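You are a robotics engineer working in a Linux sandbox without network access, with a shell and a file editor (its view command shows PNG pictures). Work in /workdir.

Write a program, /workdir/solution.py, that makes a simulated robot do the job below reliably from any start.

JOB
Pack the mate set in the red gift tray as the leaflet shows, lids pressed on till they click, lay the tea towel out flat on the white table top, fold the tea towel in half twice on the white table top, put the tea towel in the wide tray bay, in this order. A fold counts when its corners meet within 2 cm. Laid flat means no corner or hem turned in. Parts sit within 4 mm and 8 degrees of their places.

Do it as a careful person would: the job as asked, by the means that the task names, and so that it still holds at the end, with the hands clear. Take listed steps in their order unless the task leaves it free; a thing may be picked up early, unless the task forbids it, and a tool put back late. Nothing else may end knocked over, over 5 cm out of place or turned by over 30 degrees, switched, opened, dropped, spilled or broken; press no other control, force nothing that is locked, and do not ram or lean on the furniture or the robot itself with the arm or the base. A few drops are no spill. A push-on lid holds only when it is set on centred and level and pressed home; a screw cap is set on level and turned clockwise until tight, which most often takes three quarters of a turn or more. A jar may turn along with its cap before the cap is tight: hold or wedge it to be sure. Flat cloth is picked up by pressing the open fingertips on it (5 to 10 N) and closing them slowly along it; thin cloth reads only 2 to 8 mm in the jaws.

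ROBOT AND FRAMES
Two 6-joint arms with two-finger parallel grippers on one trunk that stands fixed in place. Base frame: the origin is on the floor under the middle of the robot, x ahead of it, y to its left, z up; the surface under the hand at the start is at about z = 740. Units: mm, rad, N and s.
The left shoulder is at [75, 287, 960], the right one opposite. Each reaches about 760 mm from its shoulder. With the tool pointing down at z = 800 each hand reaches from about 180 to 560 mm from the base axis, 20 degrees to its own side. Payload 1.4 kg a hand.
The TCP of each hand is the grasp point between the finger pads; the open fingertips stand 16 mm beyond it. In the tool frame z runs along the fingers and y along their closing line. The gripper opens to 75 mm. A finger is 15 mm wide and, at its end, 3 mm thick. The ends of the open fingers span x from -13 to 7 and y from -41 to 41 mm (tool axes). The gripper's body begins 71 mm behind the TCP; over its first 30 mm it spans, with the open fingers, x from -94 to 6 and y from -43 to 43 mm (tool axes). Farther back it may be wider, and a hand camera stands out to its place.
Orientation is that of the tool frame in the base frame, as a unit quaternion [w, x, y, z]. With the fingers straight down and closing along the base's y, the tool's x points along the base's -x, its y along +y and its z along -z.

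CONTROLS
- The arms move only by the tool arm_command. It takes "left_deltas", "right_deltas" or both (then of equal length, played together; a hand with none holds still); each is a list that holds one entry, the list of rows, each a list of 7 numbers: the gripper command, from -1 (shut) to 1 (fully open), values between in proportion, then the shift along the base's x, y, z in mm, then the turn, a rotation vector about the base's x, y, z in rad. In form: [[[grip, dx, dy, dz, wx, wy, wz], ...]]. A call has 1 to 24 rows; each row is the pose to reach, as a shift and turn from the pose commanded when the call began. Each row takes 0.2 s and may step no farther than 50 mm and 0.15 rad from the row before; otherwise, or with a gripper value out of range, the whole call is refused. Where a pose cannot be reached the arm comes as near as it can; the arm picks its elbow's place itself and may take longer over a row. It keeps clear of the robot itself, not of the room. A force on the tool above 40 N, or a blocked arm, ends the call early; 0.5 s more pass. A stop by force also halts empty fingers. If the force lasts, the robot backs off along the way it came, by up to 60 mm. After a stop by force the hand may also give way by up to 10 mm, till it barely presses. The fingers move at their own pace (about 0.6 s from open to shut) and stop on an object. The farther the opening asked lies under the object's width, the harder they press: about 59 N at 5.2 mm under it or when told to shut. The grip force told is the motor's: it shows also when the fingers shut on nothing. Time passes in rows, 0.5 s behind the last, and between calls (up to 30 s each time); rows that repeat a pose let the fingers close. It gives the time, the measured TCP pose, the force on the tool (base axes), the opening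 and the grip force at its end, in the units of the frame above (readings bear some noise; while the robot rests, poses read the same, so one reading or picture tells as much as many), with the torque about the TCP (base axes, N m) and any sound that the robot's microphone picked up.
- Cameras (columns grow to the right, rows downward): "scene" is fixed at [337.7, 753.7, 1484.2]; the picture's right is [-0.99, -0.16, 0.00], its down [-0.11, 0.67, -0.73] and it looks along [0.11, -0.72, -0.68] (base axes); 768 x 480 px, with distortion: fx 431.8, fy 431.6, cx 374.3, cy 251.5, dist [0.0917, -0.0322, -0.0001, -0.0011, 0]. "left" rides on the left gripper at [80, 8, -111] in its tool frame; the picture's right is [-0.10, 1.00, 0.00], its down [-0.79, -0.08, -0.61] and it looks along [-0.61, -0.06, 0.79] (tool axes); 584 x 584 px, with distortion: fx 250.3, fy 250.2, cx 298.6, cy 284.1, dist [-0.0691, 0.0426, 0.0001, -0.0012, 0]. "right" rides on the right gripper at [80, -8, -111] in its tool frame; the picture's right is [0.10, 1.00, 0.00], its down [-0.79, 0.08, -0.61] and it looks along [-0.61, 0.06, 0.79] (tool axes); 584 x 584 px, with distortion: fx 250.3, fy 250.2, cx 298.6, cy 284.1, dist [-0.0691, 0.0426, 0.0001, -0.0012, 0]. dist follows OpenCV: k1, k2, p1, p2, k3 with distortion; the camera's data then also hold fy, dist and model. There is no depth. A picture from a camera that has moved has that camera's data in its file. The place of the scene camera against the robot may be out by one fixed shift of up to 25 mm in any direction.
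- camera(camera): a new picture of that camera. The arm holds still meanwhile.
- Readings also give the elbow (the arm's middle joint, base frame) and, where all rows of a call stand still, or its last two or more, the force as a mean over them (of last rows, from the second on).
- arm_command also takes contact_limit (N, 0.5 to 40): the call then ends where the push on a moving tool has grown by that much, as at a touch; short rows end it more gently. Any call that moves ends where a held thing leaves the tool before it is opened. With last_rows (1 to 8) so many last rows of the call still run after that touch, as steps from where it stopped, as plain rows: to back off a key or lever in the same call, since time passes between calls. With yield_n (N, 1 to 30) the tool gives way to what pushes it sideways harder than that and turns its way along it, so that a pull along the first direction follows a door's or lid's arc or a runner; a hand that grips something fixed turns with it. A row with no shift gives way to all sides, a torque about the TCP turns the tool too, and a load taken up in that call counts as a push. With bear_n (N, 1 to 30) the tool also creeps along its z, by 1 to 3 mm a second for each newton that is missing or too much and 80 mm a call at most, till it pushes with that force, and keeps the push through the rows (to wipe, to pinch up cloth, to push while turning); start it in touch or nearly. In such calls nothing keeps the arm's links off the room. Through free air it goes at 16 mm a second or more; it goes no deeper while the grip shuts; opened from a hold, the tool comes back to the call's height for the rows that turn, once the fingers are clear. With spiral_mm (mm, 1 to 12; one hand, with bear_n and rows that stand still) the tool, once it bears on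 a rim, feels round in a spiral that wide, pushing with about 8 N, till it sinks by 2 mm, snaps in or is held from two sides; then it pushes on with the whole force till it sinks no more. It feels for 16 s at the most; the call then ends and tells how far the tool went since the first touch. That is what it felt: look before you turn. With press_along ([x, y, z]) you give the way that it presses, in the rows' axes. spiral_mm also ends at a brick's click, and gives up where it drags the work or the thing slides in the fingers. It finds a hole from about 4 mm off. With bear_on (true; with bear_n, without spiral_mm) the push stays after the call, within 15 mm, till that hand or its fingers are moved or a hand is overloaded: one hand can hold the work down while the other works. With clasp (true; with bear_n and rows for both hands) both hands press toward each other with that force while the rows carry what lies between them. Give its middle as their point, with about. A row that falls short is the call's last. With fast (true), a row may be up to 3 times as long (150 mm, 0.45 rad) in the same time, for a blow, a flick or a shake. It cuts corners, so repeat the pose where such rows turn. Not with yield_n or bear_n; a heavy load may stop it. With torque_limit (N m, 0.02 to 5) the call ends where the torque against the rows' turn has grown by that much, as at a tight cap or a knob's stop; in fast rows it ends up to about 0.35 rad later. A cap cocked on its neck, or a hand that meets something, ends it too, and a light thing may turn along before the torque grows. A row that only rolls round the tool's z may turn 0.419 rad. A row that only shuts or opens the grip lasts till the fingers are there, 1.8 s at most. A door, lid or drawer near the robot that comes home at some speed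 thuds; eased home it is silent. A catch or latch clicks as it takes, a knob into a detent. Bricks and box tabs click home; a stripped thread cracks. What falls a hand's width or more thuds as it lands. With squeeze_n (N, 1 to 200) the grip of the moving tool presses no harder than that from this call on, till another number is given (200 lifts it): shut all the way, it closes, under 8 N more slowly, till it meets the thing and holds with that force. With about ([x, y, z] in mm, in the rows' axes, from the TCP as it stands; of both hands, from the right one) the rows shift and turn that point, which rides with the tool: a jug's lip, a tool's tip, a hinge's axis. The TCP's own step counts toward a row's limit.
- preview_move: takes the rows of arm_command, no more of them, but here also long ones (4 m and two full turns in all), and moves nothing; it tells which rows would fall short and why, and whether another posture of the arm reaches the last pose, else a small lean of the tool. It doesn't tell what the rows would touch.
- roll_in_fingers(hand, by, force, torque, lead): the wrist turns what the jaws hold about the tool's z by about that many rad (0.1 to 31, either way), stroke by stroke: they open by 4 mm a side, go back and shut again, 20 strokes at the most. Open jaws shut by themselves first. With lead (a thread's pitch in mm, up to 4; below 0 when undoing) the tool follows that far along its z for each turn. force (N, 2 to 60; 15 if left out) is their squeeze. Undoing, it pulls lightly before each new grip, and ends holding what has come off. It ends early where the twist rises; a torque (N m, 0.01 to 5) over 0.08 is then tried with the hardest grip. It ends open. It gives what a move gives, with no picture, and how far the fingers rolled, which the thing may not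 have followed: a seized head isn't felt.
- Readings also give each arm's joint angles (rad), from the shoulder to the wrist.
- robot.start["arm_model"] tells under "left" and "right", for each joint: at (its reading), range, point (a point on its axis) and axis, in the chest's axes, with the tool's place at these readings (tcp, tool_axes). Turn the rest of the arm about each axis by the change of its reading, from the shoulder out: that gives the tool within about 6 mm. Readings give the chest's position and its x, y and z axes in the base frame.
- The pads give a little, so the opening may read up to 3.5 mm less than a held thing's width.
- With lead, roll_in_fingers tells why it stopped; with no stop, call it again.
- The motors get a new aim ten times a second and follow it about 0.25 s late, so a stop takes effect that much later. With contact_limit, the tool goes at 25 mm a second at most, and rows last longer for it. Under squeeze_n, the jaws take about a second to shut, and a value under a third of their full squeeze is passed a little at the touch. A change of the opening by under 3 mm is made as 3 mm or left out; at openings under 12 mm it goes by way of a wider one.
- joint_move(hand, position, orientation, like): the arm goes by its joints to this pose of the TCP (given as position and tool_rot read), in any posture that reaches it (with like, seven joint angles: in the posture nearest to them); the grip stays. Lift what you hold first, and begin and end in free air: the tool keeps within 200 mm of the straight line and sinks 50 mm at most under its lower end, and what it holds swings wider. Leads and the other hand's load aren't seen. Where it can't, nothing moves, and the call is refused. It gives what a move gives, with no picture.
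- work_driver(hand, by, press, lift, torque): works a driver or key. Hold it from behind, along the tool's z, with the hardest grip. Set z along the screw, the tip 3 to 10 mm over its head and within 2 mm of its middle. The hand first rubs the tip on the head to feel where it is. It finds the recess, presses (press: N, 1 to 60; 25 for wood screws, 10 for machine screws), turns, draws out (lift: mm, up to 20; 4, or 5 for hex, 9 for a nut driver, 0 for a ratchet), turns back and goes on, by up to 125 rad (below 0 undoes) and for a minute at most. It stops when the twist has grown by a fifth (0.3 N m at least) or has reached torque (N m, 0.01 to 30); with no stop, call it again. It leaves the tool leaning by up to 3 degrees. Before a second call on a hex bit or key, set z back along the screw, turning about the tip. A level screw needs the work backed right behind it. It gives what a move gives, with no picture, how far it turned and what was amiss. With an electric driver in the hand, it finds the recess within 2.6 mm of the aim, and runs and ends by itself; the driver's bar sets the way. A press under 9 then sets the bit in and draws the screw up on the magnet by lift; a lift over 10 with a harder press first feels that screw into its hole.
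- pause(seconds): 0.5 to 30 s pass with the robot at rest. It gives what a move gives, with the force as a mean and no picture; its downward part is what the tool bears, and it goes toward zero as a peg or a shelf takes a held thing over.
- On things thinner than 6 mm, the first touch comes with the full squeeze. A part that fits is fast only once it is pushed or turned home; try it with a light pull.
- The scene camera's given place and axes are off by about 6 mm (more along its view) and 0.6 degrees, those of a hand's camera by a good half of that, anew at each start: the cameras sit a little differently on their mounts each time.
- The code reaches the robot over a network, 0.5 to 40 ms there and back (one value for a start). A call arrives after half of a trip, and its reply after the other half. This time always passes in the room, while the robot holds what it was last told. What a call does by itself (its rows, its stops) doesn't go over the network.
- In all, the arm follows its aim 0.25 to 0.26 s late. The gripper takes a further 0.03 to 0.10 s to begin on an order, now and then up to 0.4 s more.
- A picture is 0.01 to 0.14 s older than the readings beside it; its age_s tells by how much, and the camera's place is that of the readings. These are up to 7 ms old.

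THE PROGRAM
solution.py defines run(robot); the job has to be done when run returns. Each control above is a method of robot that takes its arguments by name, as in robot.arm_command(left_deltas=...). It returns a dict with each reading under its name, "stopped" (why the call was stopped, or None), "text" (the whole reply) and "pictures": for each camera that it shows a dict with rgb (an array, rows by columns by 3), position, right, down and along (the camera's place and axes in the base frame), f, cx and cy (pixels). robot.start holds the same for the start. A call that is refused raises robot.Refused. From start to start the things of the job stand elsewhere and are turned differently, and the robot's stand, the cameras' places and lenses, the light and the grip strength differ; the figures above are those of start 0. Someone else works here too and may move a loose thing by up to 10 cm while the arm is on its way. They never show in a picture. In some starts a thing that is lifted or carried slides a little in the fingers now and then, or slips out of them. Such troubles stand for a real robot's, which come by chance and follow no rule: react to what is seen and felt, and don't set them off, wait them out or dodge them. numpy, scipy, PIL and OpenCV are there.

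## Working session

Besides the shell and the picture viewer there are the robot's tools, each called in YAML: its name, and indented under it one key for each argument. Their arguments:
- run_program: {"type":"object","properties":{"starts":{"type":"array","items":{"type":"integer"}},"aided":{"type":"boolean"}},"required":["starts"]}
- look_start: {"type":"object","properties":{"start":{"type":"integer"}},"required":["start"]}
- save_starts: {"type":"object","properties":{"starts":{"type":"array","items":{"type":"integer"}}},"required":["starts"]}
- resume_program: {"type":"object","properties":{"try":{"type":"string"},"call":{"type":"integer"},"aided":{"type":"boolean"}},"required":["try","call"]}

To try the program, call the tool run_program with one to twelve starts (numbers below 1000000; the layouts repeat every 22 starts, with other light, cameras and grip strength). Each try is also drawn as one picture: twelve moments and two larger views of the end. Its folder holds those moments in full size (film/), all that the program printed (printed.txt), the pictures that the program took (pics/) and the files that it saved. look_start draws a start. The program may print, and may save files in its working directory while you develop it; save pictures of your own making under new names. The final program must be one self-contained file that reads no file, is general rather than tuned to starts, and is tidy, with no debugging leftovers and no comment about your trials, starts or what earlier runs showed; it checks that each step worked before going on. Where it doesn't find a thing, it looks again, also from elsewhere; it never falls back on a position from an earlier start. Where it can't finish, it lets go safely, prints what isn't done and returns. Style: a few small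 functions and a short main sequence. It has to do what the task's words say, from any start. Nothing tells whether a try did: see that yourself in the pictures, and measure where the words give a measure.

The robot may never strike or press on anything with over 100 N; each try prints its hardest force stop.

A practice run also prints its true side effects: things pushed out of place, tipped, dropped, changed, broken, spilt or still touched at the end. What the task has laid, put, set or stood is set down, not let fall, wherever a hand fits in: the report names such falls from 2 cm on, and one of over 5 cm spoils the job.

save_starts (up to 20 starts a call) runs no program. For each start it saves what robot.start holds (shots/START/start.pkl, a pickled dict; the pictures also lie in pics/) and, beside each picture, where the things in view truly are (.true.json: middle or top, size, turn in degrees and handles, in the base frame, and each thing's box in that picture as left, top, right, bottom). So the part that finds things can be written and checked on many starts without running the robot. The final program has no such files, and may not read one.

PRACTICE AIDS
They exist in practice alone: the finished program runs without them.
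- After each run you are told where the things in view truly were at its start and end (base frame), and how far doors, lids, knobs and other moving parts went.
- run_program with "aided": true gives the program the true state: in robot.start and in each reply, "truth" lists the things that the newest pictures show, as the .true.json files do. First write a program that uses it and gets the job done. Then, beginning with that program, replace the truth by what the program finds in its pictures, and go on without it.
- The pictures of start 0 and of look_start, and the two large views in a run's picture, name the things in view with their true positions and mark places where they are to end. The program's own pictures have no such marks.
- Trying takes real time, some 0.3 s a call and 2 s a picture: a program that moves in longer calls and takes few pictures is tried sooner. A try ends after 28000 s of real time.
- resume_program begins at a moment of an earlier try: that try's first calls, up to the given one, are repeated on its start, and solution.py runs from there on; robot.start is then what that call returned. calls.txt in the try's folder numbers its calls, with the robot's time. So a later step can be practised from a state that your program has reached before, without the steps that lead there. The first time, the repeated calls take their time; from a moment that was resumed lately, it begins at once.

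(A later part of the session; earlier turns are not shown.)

```bash
cd /workdir; cat src/core.py src/towel.py src/debug.py; cat src/x32.py
```

```text
"""Packs the mate set in the gift tray, then spreads, folds and packs the tea towel."""
from collections import namedtuple
from contextlib import suppress
from itertools import product

import cv2
import numpy as np
from scipy.cluster.hierarchy import fclusterdata
from scipy.interpolate import CubicSpline
from scipy.ndimage import map_coordinates
from scipy.optimize import least_squares
from scipy.spatial.distance import cdist, pdist
from scipy.spatial.transform import Rotation

TABLE = 740.0
UP = np.array([0.0, 0.0, 1.0])
DOWN = np.diag([-1.0, 1.0, -1.0])


class Trouble(Exception):
    """A step could not be done."""


# ---------------------------------------------------------------- geometry

def turn(rotvec):
    return cv2.Rodrigues(np.asarray(rotvec, float))[0]


def turn_vector(matrix):
    return Rotation.from_matrix(matrix).as_rotvec()


def about(axis, angle):
    return turn(np.eye(3)[axis] * angle)


def unit(v):
    v = np.asarray(v, float)
    return v / (np.linalg.norm(v, axis=-1, keepdims=True) + 1e-9)


def length(v):
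    return np.linalg.norm(v, axis=-1)


def at(point, z):
    return np.array([point[0], point[1], z], float)


def heading(v):
    return np.degrees(np.arctan2(v[1], v[0]))


def toward(degrees):
    return np.array([np.cos(np.radians(degrees)), np.sin(np.radians(degrees)), 0.0])


def wrap(degrees, period=360):
    return (degrees + period / 2) % period - period / 2


def placed(pose, points):
    """Points of a thing's own frame, for the thing at this pose. A pose is a point and a frame."""
    return pose[0] + np.asarray(points, float) @ pose[1].T


def joined(first, second):
    return placed(first, second[0]), first[1] @ second[1]


def undone(pose):
    return -pose[0] @ pose[1], pose[1].T


def camera_pose(picture):
    left, _, right = np.linalg.svd(np.transpose([picture["right"], picture["down"], picture["along"]]))
    return np.array(picture["position"], float), left @ right


def facing(yaw, tilt=0.0):
    """Fingers down, camera looking toward `yaw`, fingertips swung forward by `tilt` degrees."""
    return about(2, np.radians(yaw)) @ about(1, -np.radians(tilt)) @ DOWN


# ---------------------------------------------------------------- arms

JOINT_LOW = np.array([-2.4, -1.35, 0.62, -1.45, -1.4, -1.96])
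JOINT_HIGH = np.array([2.4, 1.95, 2.75, 1.45, 1.4, 1.96])
STIFFNESS = np.array([50.0, 75, 80, 10, 5, 5]) * 1000  # N mm per rad
LEANS = sorted(product(range(-48, 100, 3), range(-30, 31, 10), range(-90, 91, 15)), key=lambda angles: np.abs(angles) @ [1, 1.4, 2.5])
HAND_BALLS = np.array([(x, side * y, z, radius) for side in (1, -1) for x, y, z, radius in (
    (4, 35, 12, 4), (-4, 35, 12, 4), (2, 37, -3, 4), (-14, 37, -3, 4), (0, 40, -22, 7), (-26, 40, -22, 7),
    (-4, 46, -42, 10), (-38, 46, -42, 10), (-58, 52, -54, 12), (-82, 56, -64, 14), (-10, 30, -84, 17), (-45, 30, -84, 17),
    (-80, 30, -84, 17), (-20, 50, -115, 25), (-70, 50, -115, 25), (80, 14, -120, 28), (35, 0, -125, 25), (60, 0, -70, 6), (42, 0, -35, 6))])


def forward(q):
    """Pose of the TCP, from the foot of the arm, at the joint angles q."""
    frame = about(2, q[0])
    point = frame @ [20, 0, 0]
    for angle, link in ((q[1], [0, 0, 264]), (q[2] - np.pi / 2, [245, 0, 60]), (q[3] - np.pi / 2, [0, 0, -74])):
        frame = frame @ about(1, angle)
        point = point + frame @ link
    frame = frame @ about(0, q[4]) @ about(2, -q[5])
    return point + frame @ [-44, 0, -166], frame @ DOWN


def inverse(point, frame):
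    """Joint angles for a pose of the TCP; beyond its reach the arm is taken as stretched."""
    wrist = point - frame @ [44, 0, 166]
    swing = np.arctan2(wrist[1], wrist[0])
    local = about(2, -swing) @ frame
    pitch = np.arctan2(local[0, 2], -local[2, 2])
    out = np.hypot(wrist[0], wrist[1]) - 20 - 74 * np.sin(pitch)
    up = wrist[2] + 74 * np.cos(pitch)
    upper, fore = 264, np.hypot(245, 60)
    bend = np.arccos(np.clip((out ** 2 + up ** 2 - upper ** 2 - fore ** 2) / (2 * upper * fore), -1, 1))
    shoulder = np.arctan2(out, up) - np.arctan2(fore * np.sin(bend), upper + fore * np.cos(bend))
    elbow = bend + np.arctan2(60, 245)
    return np.array([swing, shoulder, elbow, np.pi - pitch - shoulder - elbow,
                     np.arcsin(np.clip(local[1, 2], -1, 1)), np.arctan2(local[1, 0], local[1, 1])])


def friction(q):
    """How far each joint stays behind its command."""
    return np.radians([0.22, max(0.52, 0.0018 * (length(forward(q)[0][:2]) - 40)), 0.48, 0.43, 0.33, 0.33])


def give(q):
    """How far each joint gives way to a push of 1 N from below."""
    return np.array([forward(q + step)[0][2] - forward(q)[0][2] for step in np.eye(6) * 0.001]) * 1000 / STIFFNESS


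def off_base(pose):
    """How far the hand stays from the robot's base plate, which overhangs the table."""
    x, y, z = placed(pose, HAND_BALLS[:, :3]).T
    return (length(np.maximum(np.c_[x - 163, np.abs(y) - 475, np.abs(z - 877) - 42], 0)) - HAND_BALLS[:, 3]).min()


class Arm:
    """One arm. Its poses are true ones: the readings, corrected by what its camera has seen."""

    def __init__(self, robot, name):
        self.robot, self.name = robot, name
        self.side = 1 if name == "left" else -1
        self.foot = np.array([60.0, 300.0 * self.side, 960.0])
        self.errors = np.zeros(12)  # joint offsets, shift of the foot, turn of the camera
        self.lens_shift = np.zeros(3)
        self.white = np.full(3, 190.0)
        self.lag = self.lead = self.strain = np.zeros(6)
        self.clicks = 0
        self.read(robot.start)
        self.gap = self.opening
        self.mount = joined(undone(self.pose()), camera_pose(robot.start["pictures"][name]))

    def read(self, reply):
        w, x, y, z = reply[self.name + "_tool_rot"]
        self.q = inverse(reply[self.name + "_position"] - self.foot, Rotation.from_quat([x, y, z, w]).as_matrix())
        self.opening, self.grip = reply[self.name + "_opening"], reply[self.name + "_grasp_force"]
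        self.time = reply["time_s"]
        self.force = np.array(reply[self.name + "_wrist_force"], float)  #D

    def pose(self, q=None, errors=None):
        errors = self.errors if errors is None else errors
        point, frame = forward((self.q if q is None else q) + errors[:6])
        return point + self.foot + errors[6:9], frame

    def eye(self, q=None, errors=None):
        """The true pose of the hand's camera."""
        errors = self.errors if errors is None else errors
        return joined(self.pose(q, errors), (self.mount[0] + self.lens_shift, self.mount[1] @ turn(errors[9:])))

    @property
    def point(self):
        return self.pose()[0]

    @property
    def frame(self):
        return self.pose()[1]

    def joints(self, point, frame):
        return inverse(point - self.foot - self.errors[6:9], frame) - self.errors[:6]

    def reaches(self, point, frame, margin=0.0):
        q = self.joints(point, frame)
        return bool(np.all(q > JOINT_LOW + margin) and np.all(q < JOINT_HIGH - margin))

    def bearing(self, point):
        return heading(np.asarray(point)[:2] - self.foot[:2])

    def leaned(self, point, frame):
        """The frame, swung outward, sideways or round just far enough for the arm to reach the point."""
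        axes = np.radians([toward(self.bearing(point) - 90), toward(self.bearing(point))])
        for least, (*lean, spin) in product((0, -15), LEANS):
            swung = turn(lean @ axes) @ about(2, np.radians(spin)) @ frame
            if self.reaches(point, swung) and off_base((point, swung)) > least:
                return swung
        raise Trouble(f"the {self.name} hand cannot reach {np.round(point)}")

    def commands(self, poses, pushes):
        """Joint angles to command for these true poses and downward pushes, each joint led by its friction."""
        q, lag, result = self.q + self.strain, self.lag - self.strain, []
        for pose, push in zip(poses, pushes):
            goal = self.joints(*pose)
            self.strain = -push * give(goal) if push else np.zeros(6)
            lag = np.clip(lag + 8 * (goal + self.strain - q), -friction(goal), friction(goal))
            q = goal + self.strain
            result.append(q + lag)
        self.lead = lag
        return result

    def follow(self, reply, command, touching):
        """Takes in a reply and keeps track of how far the command leads each joint."""
        self.read(reply)
        self.clicks += "snap" in reply["text"]
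        self.lag, band = command - self.q, friction(self.q)
        if reply["stopped"] or f"{self.name} hand out of reach" in reply["text"] or not touching:
            self.lag = np.where(np.abs(self.lead) > 0.95 * band, self.lead, np.clip(self.lag, -band, band))
            self.strain = np.zeros(6)


def tip_at(point, frame):
    """The hand's pose with its fingertips at this point."""
    return point - frame @ [7 * np.clip(-12 * frame[2, 0], -1, 1), 0, 16], frame


def tips(arm):
    return 2 * arm.point - tip_at(arm.point, arm.frame)[0]


def between(start, end, share):
    """The pose that lies this share of the way from one pose to another."""
    return (start[0] + (end[0] - start[0]) * share,
            turn(turn_vector(end[1] @ start[1].T) * share) @ start[1])


def in_rows(paths, step):
    """Cuts paths of equally many poses into rows that are no longer than `step`."""
    here = {arm: arm.pose() for arm in paths}
    rows = {arm: [] for arm in paths}
    for index in range(len(next(iter(paths.values())))):
        count = max(max(length(path[index][0] - here[arm][0]) / step,
                        length(turn_vector(path[index][1] @ here[arm][1].T)) / 0.1) for arm, path in paths.items())
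        count = max(1, int(np.ceil(count)))
        for arm, path in paths.items():
            for k in range(1, count + 1):
                point, frame = between(here[arm], path[index], k / count)
                rows[arm].append((point, frame if arm.reaches(point, frame, -0.05) else arm.leaned(point, frame)))
            here[arm] = path[index]
    return rows


def play(rows, gaps=None, pushes=None, **options):
    """Sends rows of true poses, optionally with finger gaps and downward pushes, in as many calls as it takes."""
    count = len(next(iter(rows.values())))
    touching, pushes = pushes is not None, np.zeros(count) + (0 if pushes is None else pushes)
    for first in range(0, count, 24):
        deltas, last = {}, {}
        for arm, poses in rows.items():
            origin = previous = forward(arm.q + arm.lag)
            deltas[arm.name + "_deltas"] = [lines := []]
            for k, command in enumerate(arm.commands(poses[first:first + 24], pushes[first:])):
                pose = forward(command)
                size = max(length(pose[0] - previous[0]) / 49, length(turn_vector(pose[1] @ previous[1].T)) / 0.145)
                previous = pose = between(previous, pose, 1 / max(size / (3 if options.get("fast") else 1), 1))
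                arm.gap = gaps[arm][first + k] if gaps and arm in gaps else arm.gap
                lines.append([float(v) for v in (np.clip(arm.gap / 37.5 - 1, -1, 1), *(pose[0] - origin[0]),
                                                 *turn_vector(pose[1] @ origin[1].T))])
            last[arm] = inverse(*previous)
        reply = arm.robot.arm_command(**deltas, **options)
        for arm in rows:
            arm.follow(reply, last[arm], touching)
        note(reply, rows, first, options)  #D
        if reply["stopped"]:
            break
    return reply


def travel(paths, step=35.0, within=8.0, **options):
    """Moves one or both hands along their paths, and makes up for a miss at the end."""
    for _ in range(4):
        reply = play({arm: rows + rows[-1:] for arm, rows in in_rows(paths, step).items()}, **options)
        paths = {arm: path[-1:] for arm, path in paths.items()}
        if reply["stopped"] or all(length(arm.point - path[0][0]) < within for arm, path in paths.items()):
            break
    return reply


def move(arm, point, frame=None, **options):
    return travel({arm: [(np.asarray(point, float), arm.frame if frame is None else frame)]}, **options)


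def fingers(gaps, rows=3, **options):
    """Takes the fingers of one or both hands to these gaps while the hands hold still."""
    return play({arm: [arm.pose()] * (rows + 1) for arm in gaps},
                {arm: [*np.linspace(arm.gap, gap, rows + 1)[1:], gap] for arm, gap in gaps.items()}, **options)


def ease(*arms):
    """Takes the push off hands that press on something."""
    return play({arm: [arm.pose()] * 4 for arm in arms}, pushes=0)


def park(arm, out=500):
    move(arm, np.array([330, out * arm.side, 990.0]), facing((out - 400) / 7 * arm.side, 5), step=45, within=50)


# ---------------------------------------------------------------- seeing the towel

TOWEL = np.array([460.0, 345.0])
CLOTH = TABLE + 2
GREEN, CREAM = (-1, 2, -1), (3, 4, -6)
STRIPES = (18.6, 34.6), (46.0, 53.0)
FIRST_DOT, DOT_RADII = np.array([101.5, 48, 0]), np.array([8.2, 15.8, 0])
TURNED, EARED, OPEN = range(3)
Corner = namedtuple("Corner", "point frame openness")  # its x runs along the long edge and its y along the short one


def greens(view):
    mask = (view.tint(GREEN) > 0.42) & (view.g - view.r > -0.03) & (view.g - view.b > 0.12) & (view.g > -1.9)
    return cv2.medianBlur(np.uint8(mask), 3) & view.free


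def green_points(view):
    """Points of the towel's stripes and dots, as they lie on the table."""
    pixels = pixels_of(greens(view))
    points = view.ground(pixels, CLOTH) if len(pixels) else np.zeros((0, 3))
    points = points[(np.abs(points[:, :2] - [390, 100]) < [270, 560]).all(1)]
    if len(points) < 30:
        return points[:0]
    points = points[::1 + len(points) // 1000]
    groups = fclusterdata(points, 85, "distance")
    return points[groups == np.bincount(groups).argmax()]


def stripe_end(view, near, outward, reach):
    """The outer end of the largest piece of stripe near a point, and the direction along it from there; or None."""
    mask = greens(view)
    pixels = pixels_of(mask)
    if len(pixels):
        mask[tuple(pixels[length(view.ground(pixels, CLOTH) - near) > reach].T[::-1])] = 0
    pixels = pixels_of(largest_patch(mask))
    if len(pixels) < 200:
        return None
    points = view.ground(pixels, CLOTH + 8)
    apart = length(points - points[(points @ outward).argmax()])
    last, piece = points[apart < 24], points[apart < 60]
    inward = np.linalg.eigh(np.cov(piece.T))[1][:, 2]
    inward *= np.sign(inward @ (piece.mean(0) - last.mean(0)) + 1e-9)
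    return last.mean(0) + inward * np.percentile((last - last.mean(0)) @ inward, 3), inward


def corner_outline(view, eye):
    curves = [FIRST_DOT + circle(0, 1, 0, 340, 16) * DOT_RADII]
    for low, high in STRIPES:
        curves += [line([low, 95, 0], [low, 32, 0], 9), line([high, 32, 0], [high, 95, 0], 9)]
    layer = view.tint(GREEN)
    return [(points if eye[2] > 0 else points[::-1], layer) for points in curves]


def dots_in(view):
    """The middle of each dot in the picture, with the heading of its short axis."""
    count, labels = cv2.connectedComponents(greens(view))
    for label in range(1, count):
        points = view.ground(pixels_of(labels == label), CLOTH)
        if len(points) > 15:
            sizes, axes = np.linalg.eigh(np.cov(points[:, :2].T))
            if np.all(np.abs(2 * np.sqrt(np.abs(sizes)) - DOT_RADII[:2]) < [4, 6]):
                yield points.mean(0), heading(axes[:, 0])


def patch(view, layer, pose, xs, ys):
    """A layer of the picture on a millimetre grid that spans these x and y of a pose's own frame."""
    grid = np.stack(np.meshgrid(np.arange(*xs), np.arange(*ys), [0], indexing="ij"), -1)[:, :, 0]
    return sample(layer, view.project(placed(pose, grid)))


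def openness(view, pose):
    """TURNED if the wide stripe ends short of the corner's hem, EARED if the table shows where its tip should be."""
    x, y = np.argwhere(patch(view, greens(view), pose, (0, 40), (-25, 65))).T - [[0], [25]]
    end = np.percentile([*y[(x > 17) & (x < 36)], 65], 3)
    if end > 15 or y.max() < 45:
        return TURNED
    tip, cream = joined(pose, ([np.percentile(x[y > end + 19], 3) - 19, end - 1, 0], np.eye(3))), view.tint(CREAM)
    table = np.median([*patch(view, cream, tip, (-14, -6), (-12, 25)).flat, *patch(view, cream, tip, (-14, 14), (-14, -6)).flat])
    cloth = np.percentile(patch(view, cream, tip, (58, 70), (4, 30)), 70)
    SCORE.append(round((patch(view, cream, tip, (3, 11), (4, 12)).mean() - table) / (cloth - table), 2))  #D
    return OPEN if patch(view, cream, tip, (3, 11), (4, 12)).mean() - table > 0.3 * (cloth - table) else EARED


def corners_in(view):
    """The corners that the picture shows, found by their stripes and their first dot."""
    green, found = greens(view), []
    stripe = line([26.6, 35, 0], [26.6, 90, 0], 8)
    beyond = np.array([[x, y, 0] for x in range(6, 47, 5) for y in (-32, -39)])

    def covered(pose, points, mask=green):
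        return sample(mask, view.project(placed(pose, points)), 0).mean()

    for (middle, yaw), swing, flip in product(dots_in(view), (0, 180), (0, np.pi)):
        frame = about(2, np.radians(yaw + swing)) @ about(0, flip)
        guess = middle - frame @ FIRST_DOT, frame
        if covered(guess, stripe) > 0.3 and covered(guess, beyond) < 0.5:
            scale = 250 / length(guess[0] - view.eye[0])
            pose, share = fit([view], corner_outline, guess, [6, 6, 4, 3, 3, 5], (round(9 * scale), round(1 + 3 * scale), 2))
            if share > 0.68 and covered(pose, stripe) > 0.7 and covered(pose, beyond, view.free - green) > 0.9:
                frame = about(2, np.radians(heading(pose[1][:, 0]))) @ about(0, np.pi * (pose[1][2, 2] < 0))
                pose = view.ground(view.project(pose[0]), CLOTH + 2)[0], frame
                found.append(Corner(*pose, openness(view, pose)))
    return found


def corner_under(view, top):
    """Where the corner under this one lies, as told by what shows of the lower layer and by the width of the fold."""
    y = np.argwhere(patch(view, greens(view), top, (-15, 65), (-50, 225)))[:, 1] - 50
    rim, crease = np.percentile(y, [0.4, 99.6])
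    cream = patch(view, view.tint(CREAM), top, (-45, 6), (12, 40)).mean(1)
    table, cloth = np.median(cream[:15]), np.percentile(patch(view, view.tint(CREAM), top, (60, 75), (10, 70)), 60)
    beyond = 1.3 * (ramp((cream[10:] - table) / max(cloth - table, 0.1), 0.25, 0.55).sum() - 6)
    say('under', round(beyond, 1), rim, crease)  #D
    return placed(top, [-max(beyond, 0), rim if rim < -3 else max(2 * crease - TOWEL[1], 0), 0])


def corner_near(corners, point, reach):
    """The corner nearest to a point, or None if there is none within reach."""
    apart = [length((corner.point - point)[:2]) for corner in corners]
    return corners[np.argmin(apart)] if corners and min(apart) < reach else None


def table_edge(view, near, reach):
    """The y of the table's left edge abreast of a point, looked for within reach of it."""
    steps, best = np.arange(-reach, reach + 1.0), []
    x, y = np.meshgrid(np.arange(-150, 151, 5.0), steps, indexing="ij")
    plain = view.free & (1 - cv2.dilate(greens(view), np.ones((7, 7))))
    for slope in np.linspace(-0.04, 0.04, 9):
        pixels = view.project(at(near, TABLE) + np.dstack([x, y + slope * x, 0 * x]))
        light, free = sample(view.g + view.b, pixels), sample(plain, pixels, 0)
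        fall = (np.clip(light[:, :-6] - light[:, 6:], -0.3, 0.6) * free[:, :-6] * free[:, 6:]).sum(0)
        fall = np.convolve(fall, [1, 2, 3, 2, 1], "same")
        best.append((fall.max(), near[1] + steps[fall.argmax() + 3]))
    return max(best)[1]


def patches(view, height):
    """The green patches of a picture, largest first, as points at this height."""
    count, labels, stats, _ = cv2.connectedComponentsWithStats(greens(view), connectivity=4)
    return [view.ground(pixels_of(labels == label), height) for label in 1 + np.argsort(-stats[1:, 4]) if stats[label, 4] > 15]


def end_near(view, guess, height):
    """An end of the folded towel, as its wide stripe shows it: the middle of its hem, with x pointing inward. Or None."""
    for points in patches(view, height):
        along = np.linalg.eigh(np.cov(points.T))[1][:, 2]
        inward = np.cross(along, UP) * np.sign(np.cross(along, UP) @ guess[1][:, 0])
        low, high = np.percentile((points - points.mean(0)) @ along, [0.3, 99.7])
        hem = at(points.mean(0) + along * (low + high) / 2 - inward * np.mean(STRIPES[0]), CLOTH)
        if high - low > 110 and length((hem - guess[0])[:2]) < 120 and inward @ guess[1][:, 0] > 0.5:
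            say('RESULT end', hem, round(heading(inward)), 'width', round(high - low), 'prior', guess[0][:2], round(heading(guess[1][:, 0])))  #D
            return hem, about(2, np.radians(heading(inward)))
    say('RESULT end None')  #D
    return None


def lower_hem(view, tip, side):
    """The x of the lower layer's hem, whose stripe shows on the outer side of the fingertips; or None."""
    points = view.ground(pixels_of(greens(view)), CLOTH) - tip
    points = points[(np.abs(points[:, 0] - 30) < 90) & (np.abs(points[:, 1] * side - 24) < 26)]
    return tip[0] + ahead if len(points) > 40 and (ahead := np.percentile(points[:, 0], 99)) > 5 else None


import pickle, time, traceback
np.set_printoptions(precision=1, suppress=True, linewidth=200)
LOG = open("log.txt", "w")
PICS = []
FITS = []
SCORE = [0, 0]
TRUTH = {}
T0 = time.time()
def say(*a):
    print(*a, file=LOG, flush=True)
def note(reply, rows, first, options):
    for arm, poses in rows.items():
        p, R = poses[min(first + 23, len(poses) - 1)]
        say(f"  t{reply['time_s']:.1f} r{time.time()-T0:.0f} {arm.name[0]} n{len(poses)}", p, 'e', arm.point - p, np.degrees(turn_vector(arm.frame @ R.T)), 'F', arm.force, 'op', arm.opening, options or '', reply['stopped'] or '')
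    extra = [l for l in reply['text'].split('\n') if not l.startswith(('left_', 'right_', 'chest', 'time_s')) and 'joints allow' not in l]
    extra = [l[:110] for l in extra if 'stops so far' not in l]
    if extra: say('    >>', extra)
TAG = ['']
def keep(reply, name, arm=None, tag=''):
    tag = tag or TAG[0]; del FITS[:]
    p = reply['pictures'][name]
    for t in reply.get('truth') or []: TRUTH[t['name']] = t
    PICS.append(dict(cam=name, tag=tag, taken=reply.get('taken'), pic={k: (cv2.imencode('.png', np.array(p[k]))[1] if k == 'rgb' else p[k]) for k in p.keys()}, truth=reply.get('truth'),
        arm=arm and {k: v for k, v in arm.__dict__.items() if k != 'robot'}))
    t = TRUTH.get('tea towel')
    say('PIC', len(PICS) - 1, name, tag, *((np.array(t['own_corners']).astype(int).tolist(), t['lies_open'], t['top_z']) if t and (tag.startswith('T') or name == 'scene') else ()))
def shot(robot, name, arm=None, tag='T'):
    keep(robot.camera(camera=name), name, arm, tag)
def corners():
    return np.array(TRUTH['tea towel']['own_corners'])
main = run
def run(robot):
    ROBOT.append(robot); TAG[0] = "cal"
    try:
        main(robot)
    except Exception:
        say(traceback.format_exc()); print(traceback.format_exc()[-150:])
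    pickle.dump(PICS, open('log.pkl', 'wb'))
NAMES = {("tin", "green"): "green yerba tin", ("tin", "pink"): "pink sugar tin", ("tin", "orange"): "orange coffee tin", ("cup", "cup"): "wooden mate cup",
         ("lid", "green"): "green tin lid", ("lid", "pink"): "pink tin lid", ("lid", "orange"): "orange tin lid", "straw": "steel drinking straw"}
def true_miss(key):
    if NAMES[key] not in TRUTH: return ''
    t, tr = TRUTH[NAMES[key]], TRUTH['red gift tray']
    P = at(tr['centre'], 740), about(2, np.radians(wrap(tr['yaw'], 90)))
    goal = STRAW_SEAT[0] if key == 'straw' else at(RINGS[key[1]], SEAT_HEIGHTS[key[0]] + HEIGHTS[key[0]] / 2)
    return f"TRUE {placed(P, goal) - t['centre']} tilt {t['tilt']} tray {tr['centre'][:2]} {tr['yaw']}"
SCENES = np.array([[338, 754, 1484], [236, 1400, 1979], [-519, 797, 2226], [156, -425, 1776], [208, -835, 1928], [-326, 812, 2268], [331, 1068, 1771], [42, -158, 2112], [104, 756, 1421], [116, 385, 1684], [344, 506, 1565], [246, 730, 1453], [-216, 669, 1892], [68, 250, 2211], [-287, 766, 2322], [-362, -1708, 2275], [163, 761, 1502], [169, -710, 1705], [14, 1080, 1592], [42, -868, 2013], [-100, -1410, 1892], [262, -1164, 1674], [230, 790, 1944], [-216, 1721, 2261], [68, 263, 1856], [169, -256, 1815], [301, -577, 1696], [211, -574, 1701], [310, 1028, 1818], [230, -591, 1612], [183, -901, 1413], [209, 607, 1507], [78, 858, 1632], [-60, 1000, 2182], [78, -877, 1955], [-503, 854, 2146], [-17, 392, 1730], [175, 710, 1536], [-796, -2533, 1814], [73, 913, 1107], [-88, -741, 2011], [-191, -1916, 2148], [206, 157, 1855], [47, -1097, 2282], [-57, -688, 2006], [210, 1340, 2052], [246, -659, 1699], [191, -666, 1669], [353, -789, 1476], [-367, 724, 2296], [272, 831, 1495], [-453, -2289, 2268], [206, 153, 1881], [137, -459, 1795], [84, 983, 2102], [209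, 525, 1655], [-234, 802, 2319], [-367, 854, 2232], [-368, 715, 2312], [57, 17, 1876], [10, 113, 1872], [201, 18, 1944], [58, -972, 1889], [110, -1232, 1633], [-57, -74, 2174], [-540, -2348, 2329], [331, 800, 1409], [212, 870, 1959], [181, -193, 1905], [202, -807, 1555], [218, -547, 1707], [-649, -985, 1921], [406, 788, 1561], [222, 624, 1503], [67, -1156, 1634], [295, 513, 1618], [383, 639, 1395], [201, -73, 1840], [209, 781, 1435], [124, 96, 1889]])
ROBOT = []
def start_no():
    return int(length(SCENES - ROBOT[0].start['pictures']['scene']['position']).argmin())
def scene(tag):
    shot(ROBOT[0], 'scene', None, tag)
BENCH = []
V = {}
def begin(b):
    BENCH.append(b); TAG[0] = 'survey'
    if TRUTH: b.d = b.tray[0] - at(TRUTH['red gift tray']['centre'], TABLE)
def corners_truth():
    if 'tea towel' not in TRUTH: return ''
    c = corners(); return (pdist(c[:, :2]) - pdist([[0, 0], [465, 0], [465, 349], [0, 349]])).round().astype(int).tolist(), (c[:, 2] - 741).astype(int).tolist(), TRUTH['tea towel']['lies_open'], TRUTH['tea towel']['top_z']
def pairs():
    if 'tea towel' not in TRUTH: return ''
    c = corners(); return ' '.join(f"{i}{j}:{(c[i] - c[j]).astype(int).tolist()}" for i, j in ((0, 3), (1, 2), (3, 2))).replace(', ', ',') + f' max {pdist(c).max():.0f}'
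PATIENCE = 5000
STOP = 1090
class Stop(Exception): pass
_note = note
def note(reply, *a):
    _note(reply, *a)
    if reply['time_s'] > STOP: raise Stop()
FULL = lambda: start_no() % 2 == 0
_pack_set, _pack_towel, _towel_view = pack_set, pack_towel, towel_view
def pack_set(b):
    if FULL(): _pack_set(b)
def towel_view(b, *a):
    view = _towel_view(b, *a)
    if not FULL(): view.hide(placed(b.tray, [(x, y, z) for x in (165, 380) for y in (-260, 250) for z in (0, 90)]))
    return view
def pack_towel(b):
    while True:
        _pack_towel(b); say('RESULT PACKED'); V['again'] = True
```

```bash
cd /workdir; diff src/fold_v9.py src/fold.py; diff src/hands_v9.py src/hands.py; diff src/towel_v9.py src/towel.py; cat dev/sm.sh; cat dev/state.py
```

```text
9a10
> MEET = 19.0
50c51,53
<     goals = dict(zip(arms, np.array([right or (left or 438) + 12, left or (right or 450) - 12]) - 16))
---
>     right, left = right or (left or 420) + 26, left or (right or 446) - 26
>     goals = {bench.right: right - 11, bench.left: left - 21}
>     sides = {arm: y + 3 + (right - left) / 6 for arm, y in sides.items()}
86c89
<         if max(pdist(pair).max() for pair in pairs_seen) < 14:
---
>         if (miss := max(pdist(pair).max() for pair in pairs_seen)) < 14:
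89c92
<         if bench.late:
---
>         if bench.late or miss > 60:
122c125
<         bench.table_edge = bench.table_edge if attempt else table_edge(view, end[0] + [0, 130, 0], 170)
---
>         bench.table_edge = bench.table_edge or table_edge(view, end[0] + [0, 130, 0], 170)
126c129
<         if abs(way) < 4.5 or attempt == 4:
---
>         if -5 < way < 5 + attempt or attempt == 4:
128c131
<         goal = end_pose(hem, heading(other_end(end)[0] + [0, way, 0] - hem))
---
>         goal = end_pose(hem + [0, way / 40, 0], heading(other_end(end)[0] + [0, way, 0] - hem))
137,138c140,143
< def grip_overhang(bench, hem, yaw):
<     """Grips all layers of an edge that overhangs the table, one finger coming from below. Returns the grip's depth and the hand's tilt."""
---
> def grip_overhang(bench, hem, yaw, low):
>     """Grips all layers of an edge that overhangs the table, one finger coming from this far below.
> 
>     Returns the grip's depth and the hand's tilt, or None."""
142c147
<     arm = bench.left
---
>     arm, depth = bench.left, np.clip(hem[1] - bench.table_edge - 4, 12, 20)
145,158c150,161
<     frame = slant(lean, tilt, yaw)
<     for depth in min(hem[1] - bench.table_edge - 4, 23) - np.array([0, 4, 8]):
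<         arm.gap, low = 75, -depth / np.tan(np.radians(lean)) - 0.45 * depth
<         travel(rows([(22, 70, 75), (22, low + 10, 75), (10, low, 75)]), 30, 6)
<         travel(rows([(-depth, low, 75)]), 10, 3)
<         TAG[0] = 'T under'; View(arm)  #D
<         way = np.c_[-depth - np.array([0, 0, 0, 1, 3, 5, 6, 6, 6, 6]), [*np.linspace(low + 8, 16, 6), 16, 16, 16, 16], [66, 56, 46, 36, 26, 14, 0, 0, 0, 0]]
<         play(rows(way), {arm: way[:, 2]})
<         say('RESULT held', arm.opening, lean, tilt, 'depth', round(depth), 'yaw', round(yaw)); TAG[0] = 'T held'; View(arm)  #D
<         if has_cloth(arm):
<             return depth + 6, tilt
<         arm.gap = 75
<         travel({arm: [arm.pose()] * 3 + rows([(22, low + 10, 75)])[arm]}, 12, 20)
<     raise Trouble("the towel's overhanging edge could not be gripped")
---
>     arm.gap, frame = 75, slant(lean, tilt, yaw)
>     travel(rows([(22, 70, 75), (22, 10 - low, 75), (10, -low, 75)]), 30, 5)
>     travel(rows([(-depth, -low, 75)]), 10, 4)
>     TAG[0] = 'T under'; View(arm)  #D
>     way = np.c_[-depth - np.array([0, 0, 0, 1, 3, 5, 6, 6, 6, 6]), [*np.linspace(7 - low, 16, 6), 16, 16, 16, 16], [66, 56, 46, 36, 26, 14, 0, 0, 0, 0]]
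>     play(rows(way), {arm: way[:, 2]})
>     say('RESULT held', arm.opening, lean, tilt, 'depth', round(depth), 'yaw', round(yaw)); TAG[0] = 'T held'; View(arm)  #D
>     if has_cloth(arm):
>         return depth + 6, tilt
>     arm.gap = 75
>     travel({arm: [arm.pose()] * 3 + rows([(22, 0, 75), (22, 70, 75)])[arm]}, 15, 20)
>     return None
171,177c174,188
<     arm, left_end = bench.left, slide_out(bench, left_end)
<     TAG[0] = 'T aim'  #D
<     end, view = look_at_end(bench, arm, other_end(left_end))
<     lower = stacked_corners(view, end, -1)
<     yaws = heading(left_end[1][:, 0]) + 90, heading(end[1][:, 0]) - 90
<     depth, tilt = grip_overhang(bench, left_end[0], yaws[0])
<     start, goal = tips(arm), placed(end, [depth - 17, 0, 0])
---
>     arm = bench.left
>     for _ in range(3):
>         left_end = slide_out(bench, left_end)
>         TAG[0] = 'T aim'  #D
>         end, view = look_at_end(bench, arm, other_end(left_end))
>         if grip := grip_overhang(bench, left_end[0], heading(left_end[1][:, 0]) + 90, 27):
>             turn_over(arm, left_end, end, *grip)
>             return check_packet(bench, end, stacked_corners(view, end, -1))
>     raise Trouble("the towel's end could not be gripped")
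> 
> 
> def turn_over(arm, held_end, end, depth, tilt):
>     """Takes the held end of the towel in an arc onto its other end, and lets it go."""
>     yaws = heading(held_end[1][:, 0]) + 90, heading(end[1][:, 0]) - 90
>     start, goal = tips(arm), placed(end, [depth - 13, 0, 0])
185a197,200
> 
> 
> def check_packet(bench, end, lower):
>     """Checks that the packet's upper corners lie on the lower ones, and sweeps them open if they are turned in. Returns its end."""
188c203
<         seen, view = look_at_end(bench, arm, end)
---
>         seen, view = look_at_end(bench, bench.left, end)
193,194c208,209
<         sweep_open(arm, joined(end, ([0, -HALF_WIDTH, 0], np.eye(3))), (100, 57), 21)
<     if max(pdist(upper).max(), pdist([*lower, upper[0]]).max() if pdist(lower) < 100 else 0) > LIMIT[0]:
---
>         sweep_open(bench.left, joined(end, ([0, -HALF_WIDTH, 0], np.eye(3))), (100, 57), 21)
>     if max(pdist(upper).max(), pdist([*lower, upper[0]]).max() if pdist(lower) < 100 else 0) > MEET:
201,203c216,218
< PACKET_MIDDLE = np.array([116.0, 0, 0])
< PACKET_GRIP = np.array([100, -HALF_WIDTH, 0])
< RIM_WAY = (-200, 230, 62), (115, 220, 66), (115, 215, 66), (115, 165, 66), (100, 145, 64), (68, 120, 60), (35, 95, 56), (5, 70, 52), (-18, 50, 48)
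---
> PACKET_MIDDLE = np.array([113.0, 0, 0])
> LIFT_WAY = (5, 55), (30, 130), (80, 200), (170, 255)
> RIM_WAY = (-150, 255), (60, 255), (175, 245), (175, 218), (150, 203), (115, 187), (85, 165), (55, 135), (25, 100), (0, 72), (-22, 50)
207,211c222,230
<     """Turns the folded towel a quarter round, slides its hems over the table's edge and grips them. Returns its end, from the fingertips."""
<     arm = bench.left
<     goal = end_pose([446, bench.table_edge + 33 - HALF_WIDTH], 180)
<     end = shove(arm, end, [110, -40, 0], (goal[0] - [0, 25, 0], goal[1]), push=5)
<     for attempt in range(5):
---
>     """Slides the packet until its crease overhangs the table, and grips it there. Returns the hand's tilt."""
>     for attempt in range(8):
>         crease = placed(end, 2 * PACKET_MIDDLE)
>         way = bench.table_edge + 27 - crease[1]
>         say('RESULT crease', 'way', round(way), round(heading(end[1][:, 0])), pairs())  #D
>         if abs(way) > 5 + attempt:
>             end = shove(bench.left, end, PACKET_MIDDLE, end_pose(end[0] + [0, way, 0], 90), push=5)
>         elif grip := grip_overhang(bench, crease, heading(end[1][:, 0]) - 90, 21):
>             return grip[1]
213,222c232,233
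<         end, _ = look_at_end(bench, arm, end)
<         hem, swing = placed(end, PACKET_GRIP), wrap(heading(end[1][:, 0]), 180)
<         way = bench.table_edge + 33 - hem[1]
<         say('RESULT turned', 'way', round(way), 'swing', round(swing), 'x', round(hem[0]), pairs())  #D
<         if abs(way) < 5 and abs(swing) < 8 or attempt == 4:
<             break
<         press = PACKET_MIDDLE + [0, 25 * (way < 0), 0]
<         end = shove(arm, end, press, end_pose([hem[0] + PACKET_GRIP[0], goal[0][1]], 180), push=5)
<     depth, _ = grip_overhang(bench, hem, swing)
<     return end_pose(PACKET_GRIP * [1, 1, 0] + [0, depth, 0], 180)
---
>         end, _ = look_at_end(bench, bench.left, end)
>     raise Trouble("the folded towel's crease could not be gripped")
225,231c236,245
< def lay_on_rim(bench, held):
<     """Carries the hanging packet to the tray and lays it down, half in the bay and half on the rim. Returns its end."""
<     arm, start, yaw = bench.left, tips(bench.left), heading(bench.tray[1][:, 0])
<     way = [(at(start - [0, back, 0], TABLE + z), slant(lean, 0, yaw)) for back, z, lean in ((5, 60, 42), (25, 150, 52), (50, 225, 60))]
<     way += [(placed(bench.tray, [-placed(held, PACKET_MIDDLE)[0], TRAY_HALF[1] - inside, z]), slant(lean, 0, yaw)) for inside, z, lean in RIM_WAY]
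<     way = [reachable(arm, *pose) for pose in way]
<     travel({arm: way[:6]}, 22, 30)
---
> def lay_on_rim(bench, tilt):
>     """Carries the packet to the bay, hanging by its crease, and trails it down over the rim. Returns its end."""
>     def pose(point, lean):
>         poses = [tip_at(point, slant(angle, tilt, heading(bench.tray[1][:, 0]))) for angle in sorted(range(0, 90, 3), key=lambda a: abs(a - lean))]
>         return next((pose for pose in poses if arm.reaches(*pose, 0.05)), None) or reachable(arm, point, poses[0][1])
> 
>     arm, start, x = bench.left, tips(bench.left), np.clip(343 - bench.tray[0][0], 0, 40)
>     way = [pose(at(start - [0, back, 0], TABLE + z), 36) for back, z in LIFT_WAY]
>     way += [pose(placed(bench.tray, [x, TRAY_HALF[1] - inside, z]), 45) for inside, z in RIM_WAY]
>     travel({arm: way[:7]}, 22, 30)
235,237c249,250
<     travel({arm: way[6:]}, 14, 6)
<     TAG[0] = 'T on rim'; View(arm); say('RESULT on rim', pairs())  #D
<     end = joined((at(tips(arm), 0), bench.tray[1]), held)
---
>     travel({arm: way[7:]}, 12, 8)
>     TAG[0] = 'T on rim'; View(arm); scene('rim'); say('RESULT on rim', pairs())  #D
240c253
<     return end
---
>     return end_pose(placed(bench.tray, [x, TRAY_HALF[1] - 160, 0]), heading(bench.tray[1][:, 1]))
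245c258,259
<     arm, goal = bench.right, joined(bench.tray, (at(BAY, 2) + PACKET_MIDDLE - [0, 5, 0], about(2, np.pi)))
---
>     arm, inward = bench.right, heading(bench.tray[1][:, 0]) + V['turn']
>     goal = end_pose(placed(bench.tray, BAY) - PACKET_MIDDLE[0] * toward(inward), inward)
248,249c262,263
<         end, view = look_at_end(bench, arm, end, CLOTH + (10 if attempt else 22))
<         miss, swing = placed(end, PACKET_MIDDLE) - placed(goal, PACKET_MIDDLE), wrap(heading(goal[1][:, 0]) - heading(end[1][:, 0]))
---
>         end, view = look_at_end(bench, arm, end, CLOTH + 10)
>         miss, swing = placed(end, PACKET_MIDDLE) - placed(goal, PACKET_MIDDLE), wrap(inward - heading(end[1][:, 0]))
251,252c265,266
<         if length(miss) < 16 and abs(swing) < 7:
<             TRUTH and say('RESULT place', (corners() + bench.d - placed(bench.tray, BAY)).astype(int).tolist())  #D
---
>         if length(miss) < (18 if V['turn'] > 90 else 8) and abs(swing) < 8:
>             TRUTH and say('RESULT place', (corners() + bench.d - placed(bench.tray, BAY)).astype(int).tolist()); scene('place')  #D
254c268
<         end = shove(arm, end, PACKET_MIDDLE + [0, np.clip(miss[1] - 25, 0, 55), 0], goal, gap=34)
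---
>         end = shove(arm, end, [65 if attempt == 0 else 90, 0, 0], goal, gap=56, push=4)
266c280
<             park(bench.right)
---
>             park(bench.right, 600)
274d287
< LIMIT = [18]
292d291
< OTHER_EDGE = {"near": "far", "far": "near"}
313c312
<     The held edge ends as the near or the far one. Returns the hands' span, or 0 after a slip."""
---
>     The held edge ends as the near or the far one; a diagonal always as the near one. Returns the hands' span, or 0 after a slip."""
322c321
<     way = [(537 - distance if edge == "far" else 218 + distance, height * (1 if span < DIAGONAL else 0.8)) for distance, height in LANDING]
---
>     way = [(537 - distance if edge == "far" and span < DIAGONAL else 218 + distance, height * (1 if span < DIAGONAL else 0.8)) for distance, height in LANDING]
350c349
<     """Near right, near left, far right and far left corner, if three or four lie as those of a flat towel; else None."""
---
>     """Near right, near left, far right and far left corner, if they lie as those of a flat towel; else None."""
354,356c353,354
<         found = [k for k in range(4) if four[k]]
<         if len(found) > 2 and abs(first.frame[1, 0]) > 0.95:
<             misses = pdist([four[k].point for k in found]) - pdist([places[k][0] for k in found])
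---
>         if all(four) and abs(first.frame[1, 0]) > 0.95:
>             misses = pdist([corner.point for corner in four]) - pdist([point for point, _ in places])
358,359c356
<             if np.abs(misses).max() < 20:
<                 four = [four[k] or Corner(four[k ^ 1].point + four[k ^ 2].point - four[k ^ 3].point, places[k][1], TURNED) for k in range(4)]
---
>             if np.abs(misses).max() < 21:
364,378d360
< def uncurl(bench, corner):
<     """Looks closely at a corner that seems turned in, and sweeps it open if it is. Returns it as it then shows."""
<     arm, other = (bench.left, bench.right)[::1 if corner.frame[1, 0] < 0 else -1]
<     park(other)
<     for attempt in range(3):
<         TAG[0] = 'T uncurl'  #D
<         inside = placed(corner, [30, 20, 0])
<         view = look_down(bench, arm, inside, pinch_pose(arm, inside, 0, 90)[1], 170)
<         corner = corner_near(corners_in(view), corner.point, 30) or corner._replace(openness=TURNED)
<         say('RESULT uncurl', attempt, corner.point[:2], 'TEO'[corner.openness], SCORE[-1], corners_truth())  #D
<         if corner.openness == OPEN or attempt == 2:
<             return corner
<         sweep_open(arm, corner, (100, 57) if corner.openness == TURNED else (57,))
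< 
< 
395c377
<     laid, turns = [], 0
---
>     laid = []
400,404c382,385
<         if four := flat_corners(corners):
<             corners = [corner if corner.openness == OPEN else uncurl(bench, corner) for corner in four]
<             if min(corner.openness for corner in corners) >= (OPEN if turns < 2 else EARED):
<                 say('FLAT', len(laid), corners_truth())  #D
<                 return corners
---
>         four = flat_corners(corners)
>         if four and min(corner.openness for corner in four) >= (OPEN if len(laid) < 3 else EARED):
>             say('FLAT', len(laid), corners_truth())  #D
>             return four
408c389
<         edge = max(OTHER_EDGE, key=lambda edge: promise(corners, green, edge, laid))
---
>         edge = max(("near", "far"), key=lambda edge: promise(corners, green, edge, laid))
415,416d395
<         if four and [corner.openness for corner in corners].count(TURNED) < 2:  # a corner is tucked under: turn the towel over
<             edge, turns = OTHER_EDGE[edge], turns + 1
418,419c397,398
<         if None not in yaws.values() and lay_out(bench, yaws, edge) > DIAGONAL and edge == "near":
<             yaws[bench.left] = take_free_corner(bench)
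---
>         if None not in yaws.values() and lay_out(bench, yaws, edge) > DIAGONAL:
>             laid[-1], yaws[bench.left] = "near", take_free_corner(bench)
421c400
<                 lay_out(bench, yaws, edge)
---
>                 lay_out(bench, yaws, "near")
163c163
<     return tip[0] + np.percentile(points[:, 0], 99) if len(points) > 40 else None
---
>     return tip[0] + ahead if len(points) > 40 and (ahead := np.percentile(points[:, 0], 99)) > 5 else None
for f in /workdir/runs/$1_start*/log.txt; do echo "== $(echo $f | sed 's/.*start//; s/.log.txt//')"; awk '/^  t[0-9]/{t=$1; sub(/\..*/,"",t)} /^corners/{c=$0; gsub(/[^TEO]/,"",c)} /^STATE/{print t,$0,c} /^RESULT/{print t,$0}' $f | sed 's/np.float64//g; s/RESULT //; s/, /,/g; s/[()'"'"']//g' | grep -v -E " (end|plan|tray|laid2|edge) $2" | cut -c1-125; done
"""state.py run -> src/state.py: the calibration of that run, for resumed experiments"""
from c1 import *
run=sys.argv[1];L=log(run);out="\n\nSAVED = {\n"
for n in('left','right'):
    a=[e['arm'] for e in L if e['cam']==n][-1]
    out+=f" '{n}': "+repr({k:(np.round(a[k],6).tolist() if k!='mount' else [np.round(x,7).tolist() for x in a[k]]) for k in('errors','lens_shift','white','mount')})+",\n"
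t=next(th(e,'red gift tray') for e in L if th(e,'red gift tray'))
out+=f" 'tray': {frame(run).tolist()}, 'true_tray': {list(map(float,t['centre']))}}}\n"
out+='''class Desk: pass
def restore(robot):
    b = Desk()
    for n, side in (('left', 1), ('right', -1)):
        a = Arm.__new__(Arm); a.robot, a.name, a.side, a.foot = robot, n, side, np.array([60.0, 300.0 * side, 960.0])
        a.lag = a.lead = a.strain = np.zeros(6)
        for k, v in SAVED[n].items(): setattr(a, k, np.array(v) if k != 'mount' else tuple(map(np.array, v)))
        a.read(robot.start); a.gap = a.opening if a.opening > 9 else 0; setattr(b, n, a)
    b.tray = np.array(SAVED['tray']), np.eye(3); b.tray_edge = b.tray[0][1] + 212; b.right_edge = max(b.tray_edge + 50, -70); b.d = b.tray[0] - at(SAVED['true_tray'], TABLE)
    return b
'''
open('/workdir/src/state.py','w').write(out)
```

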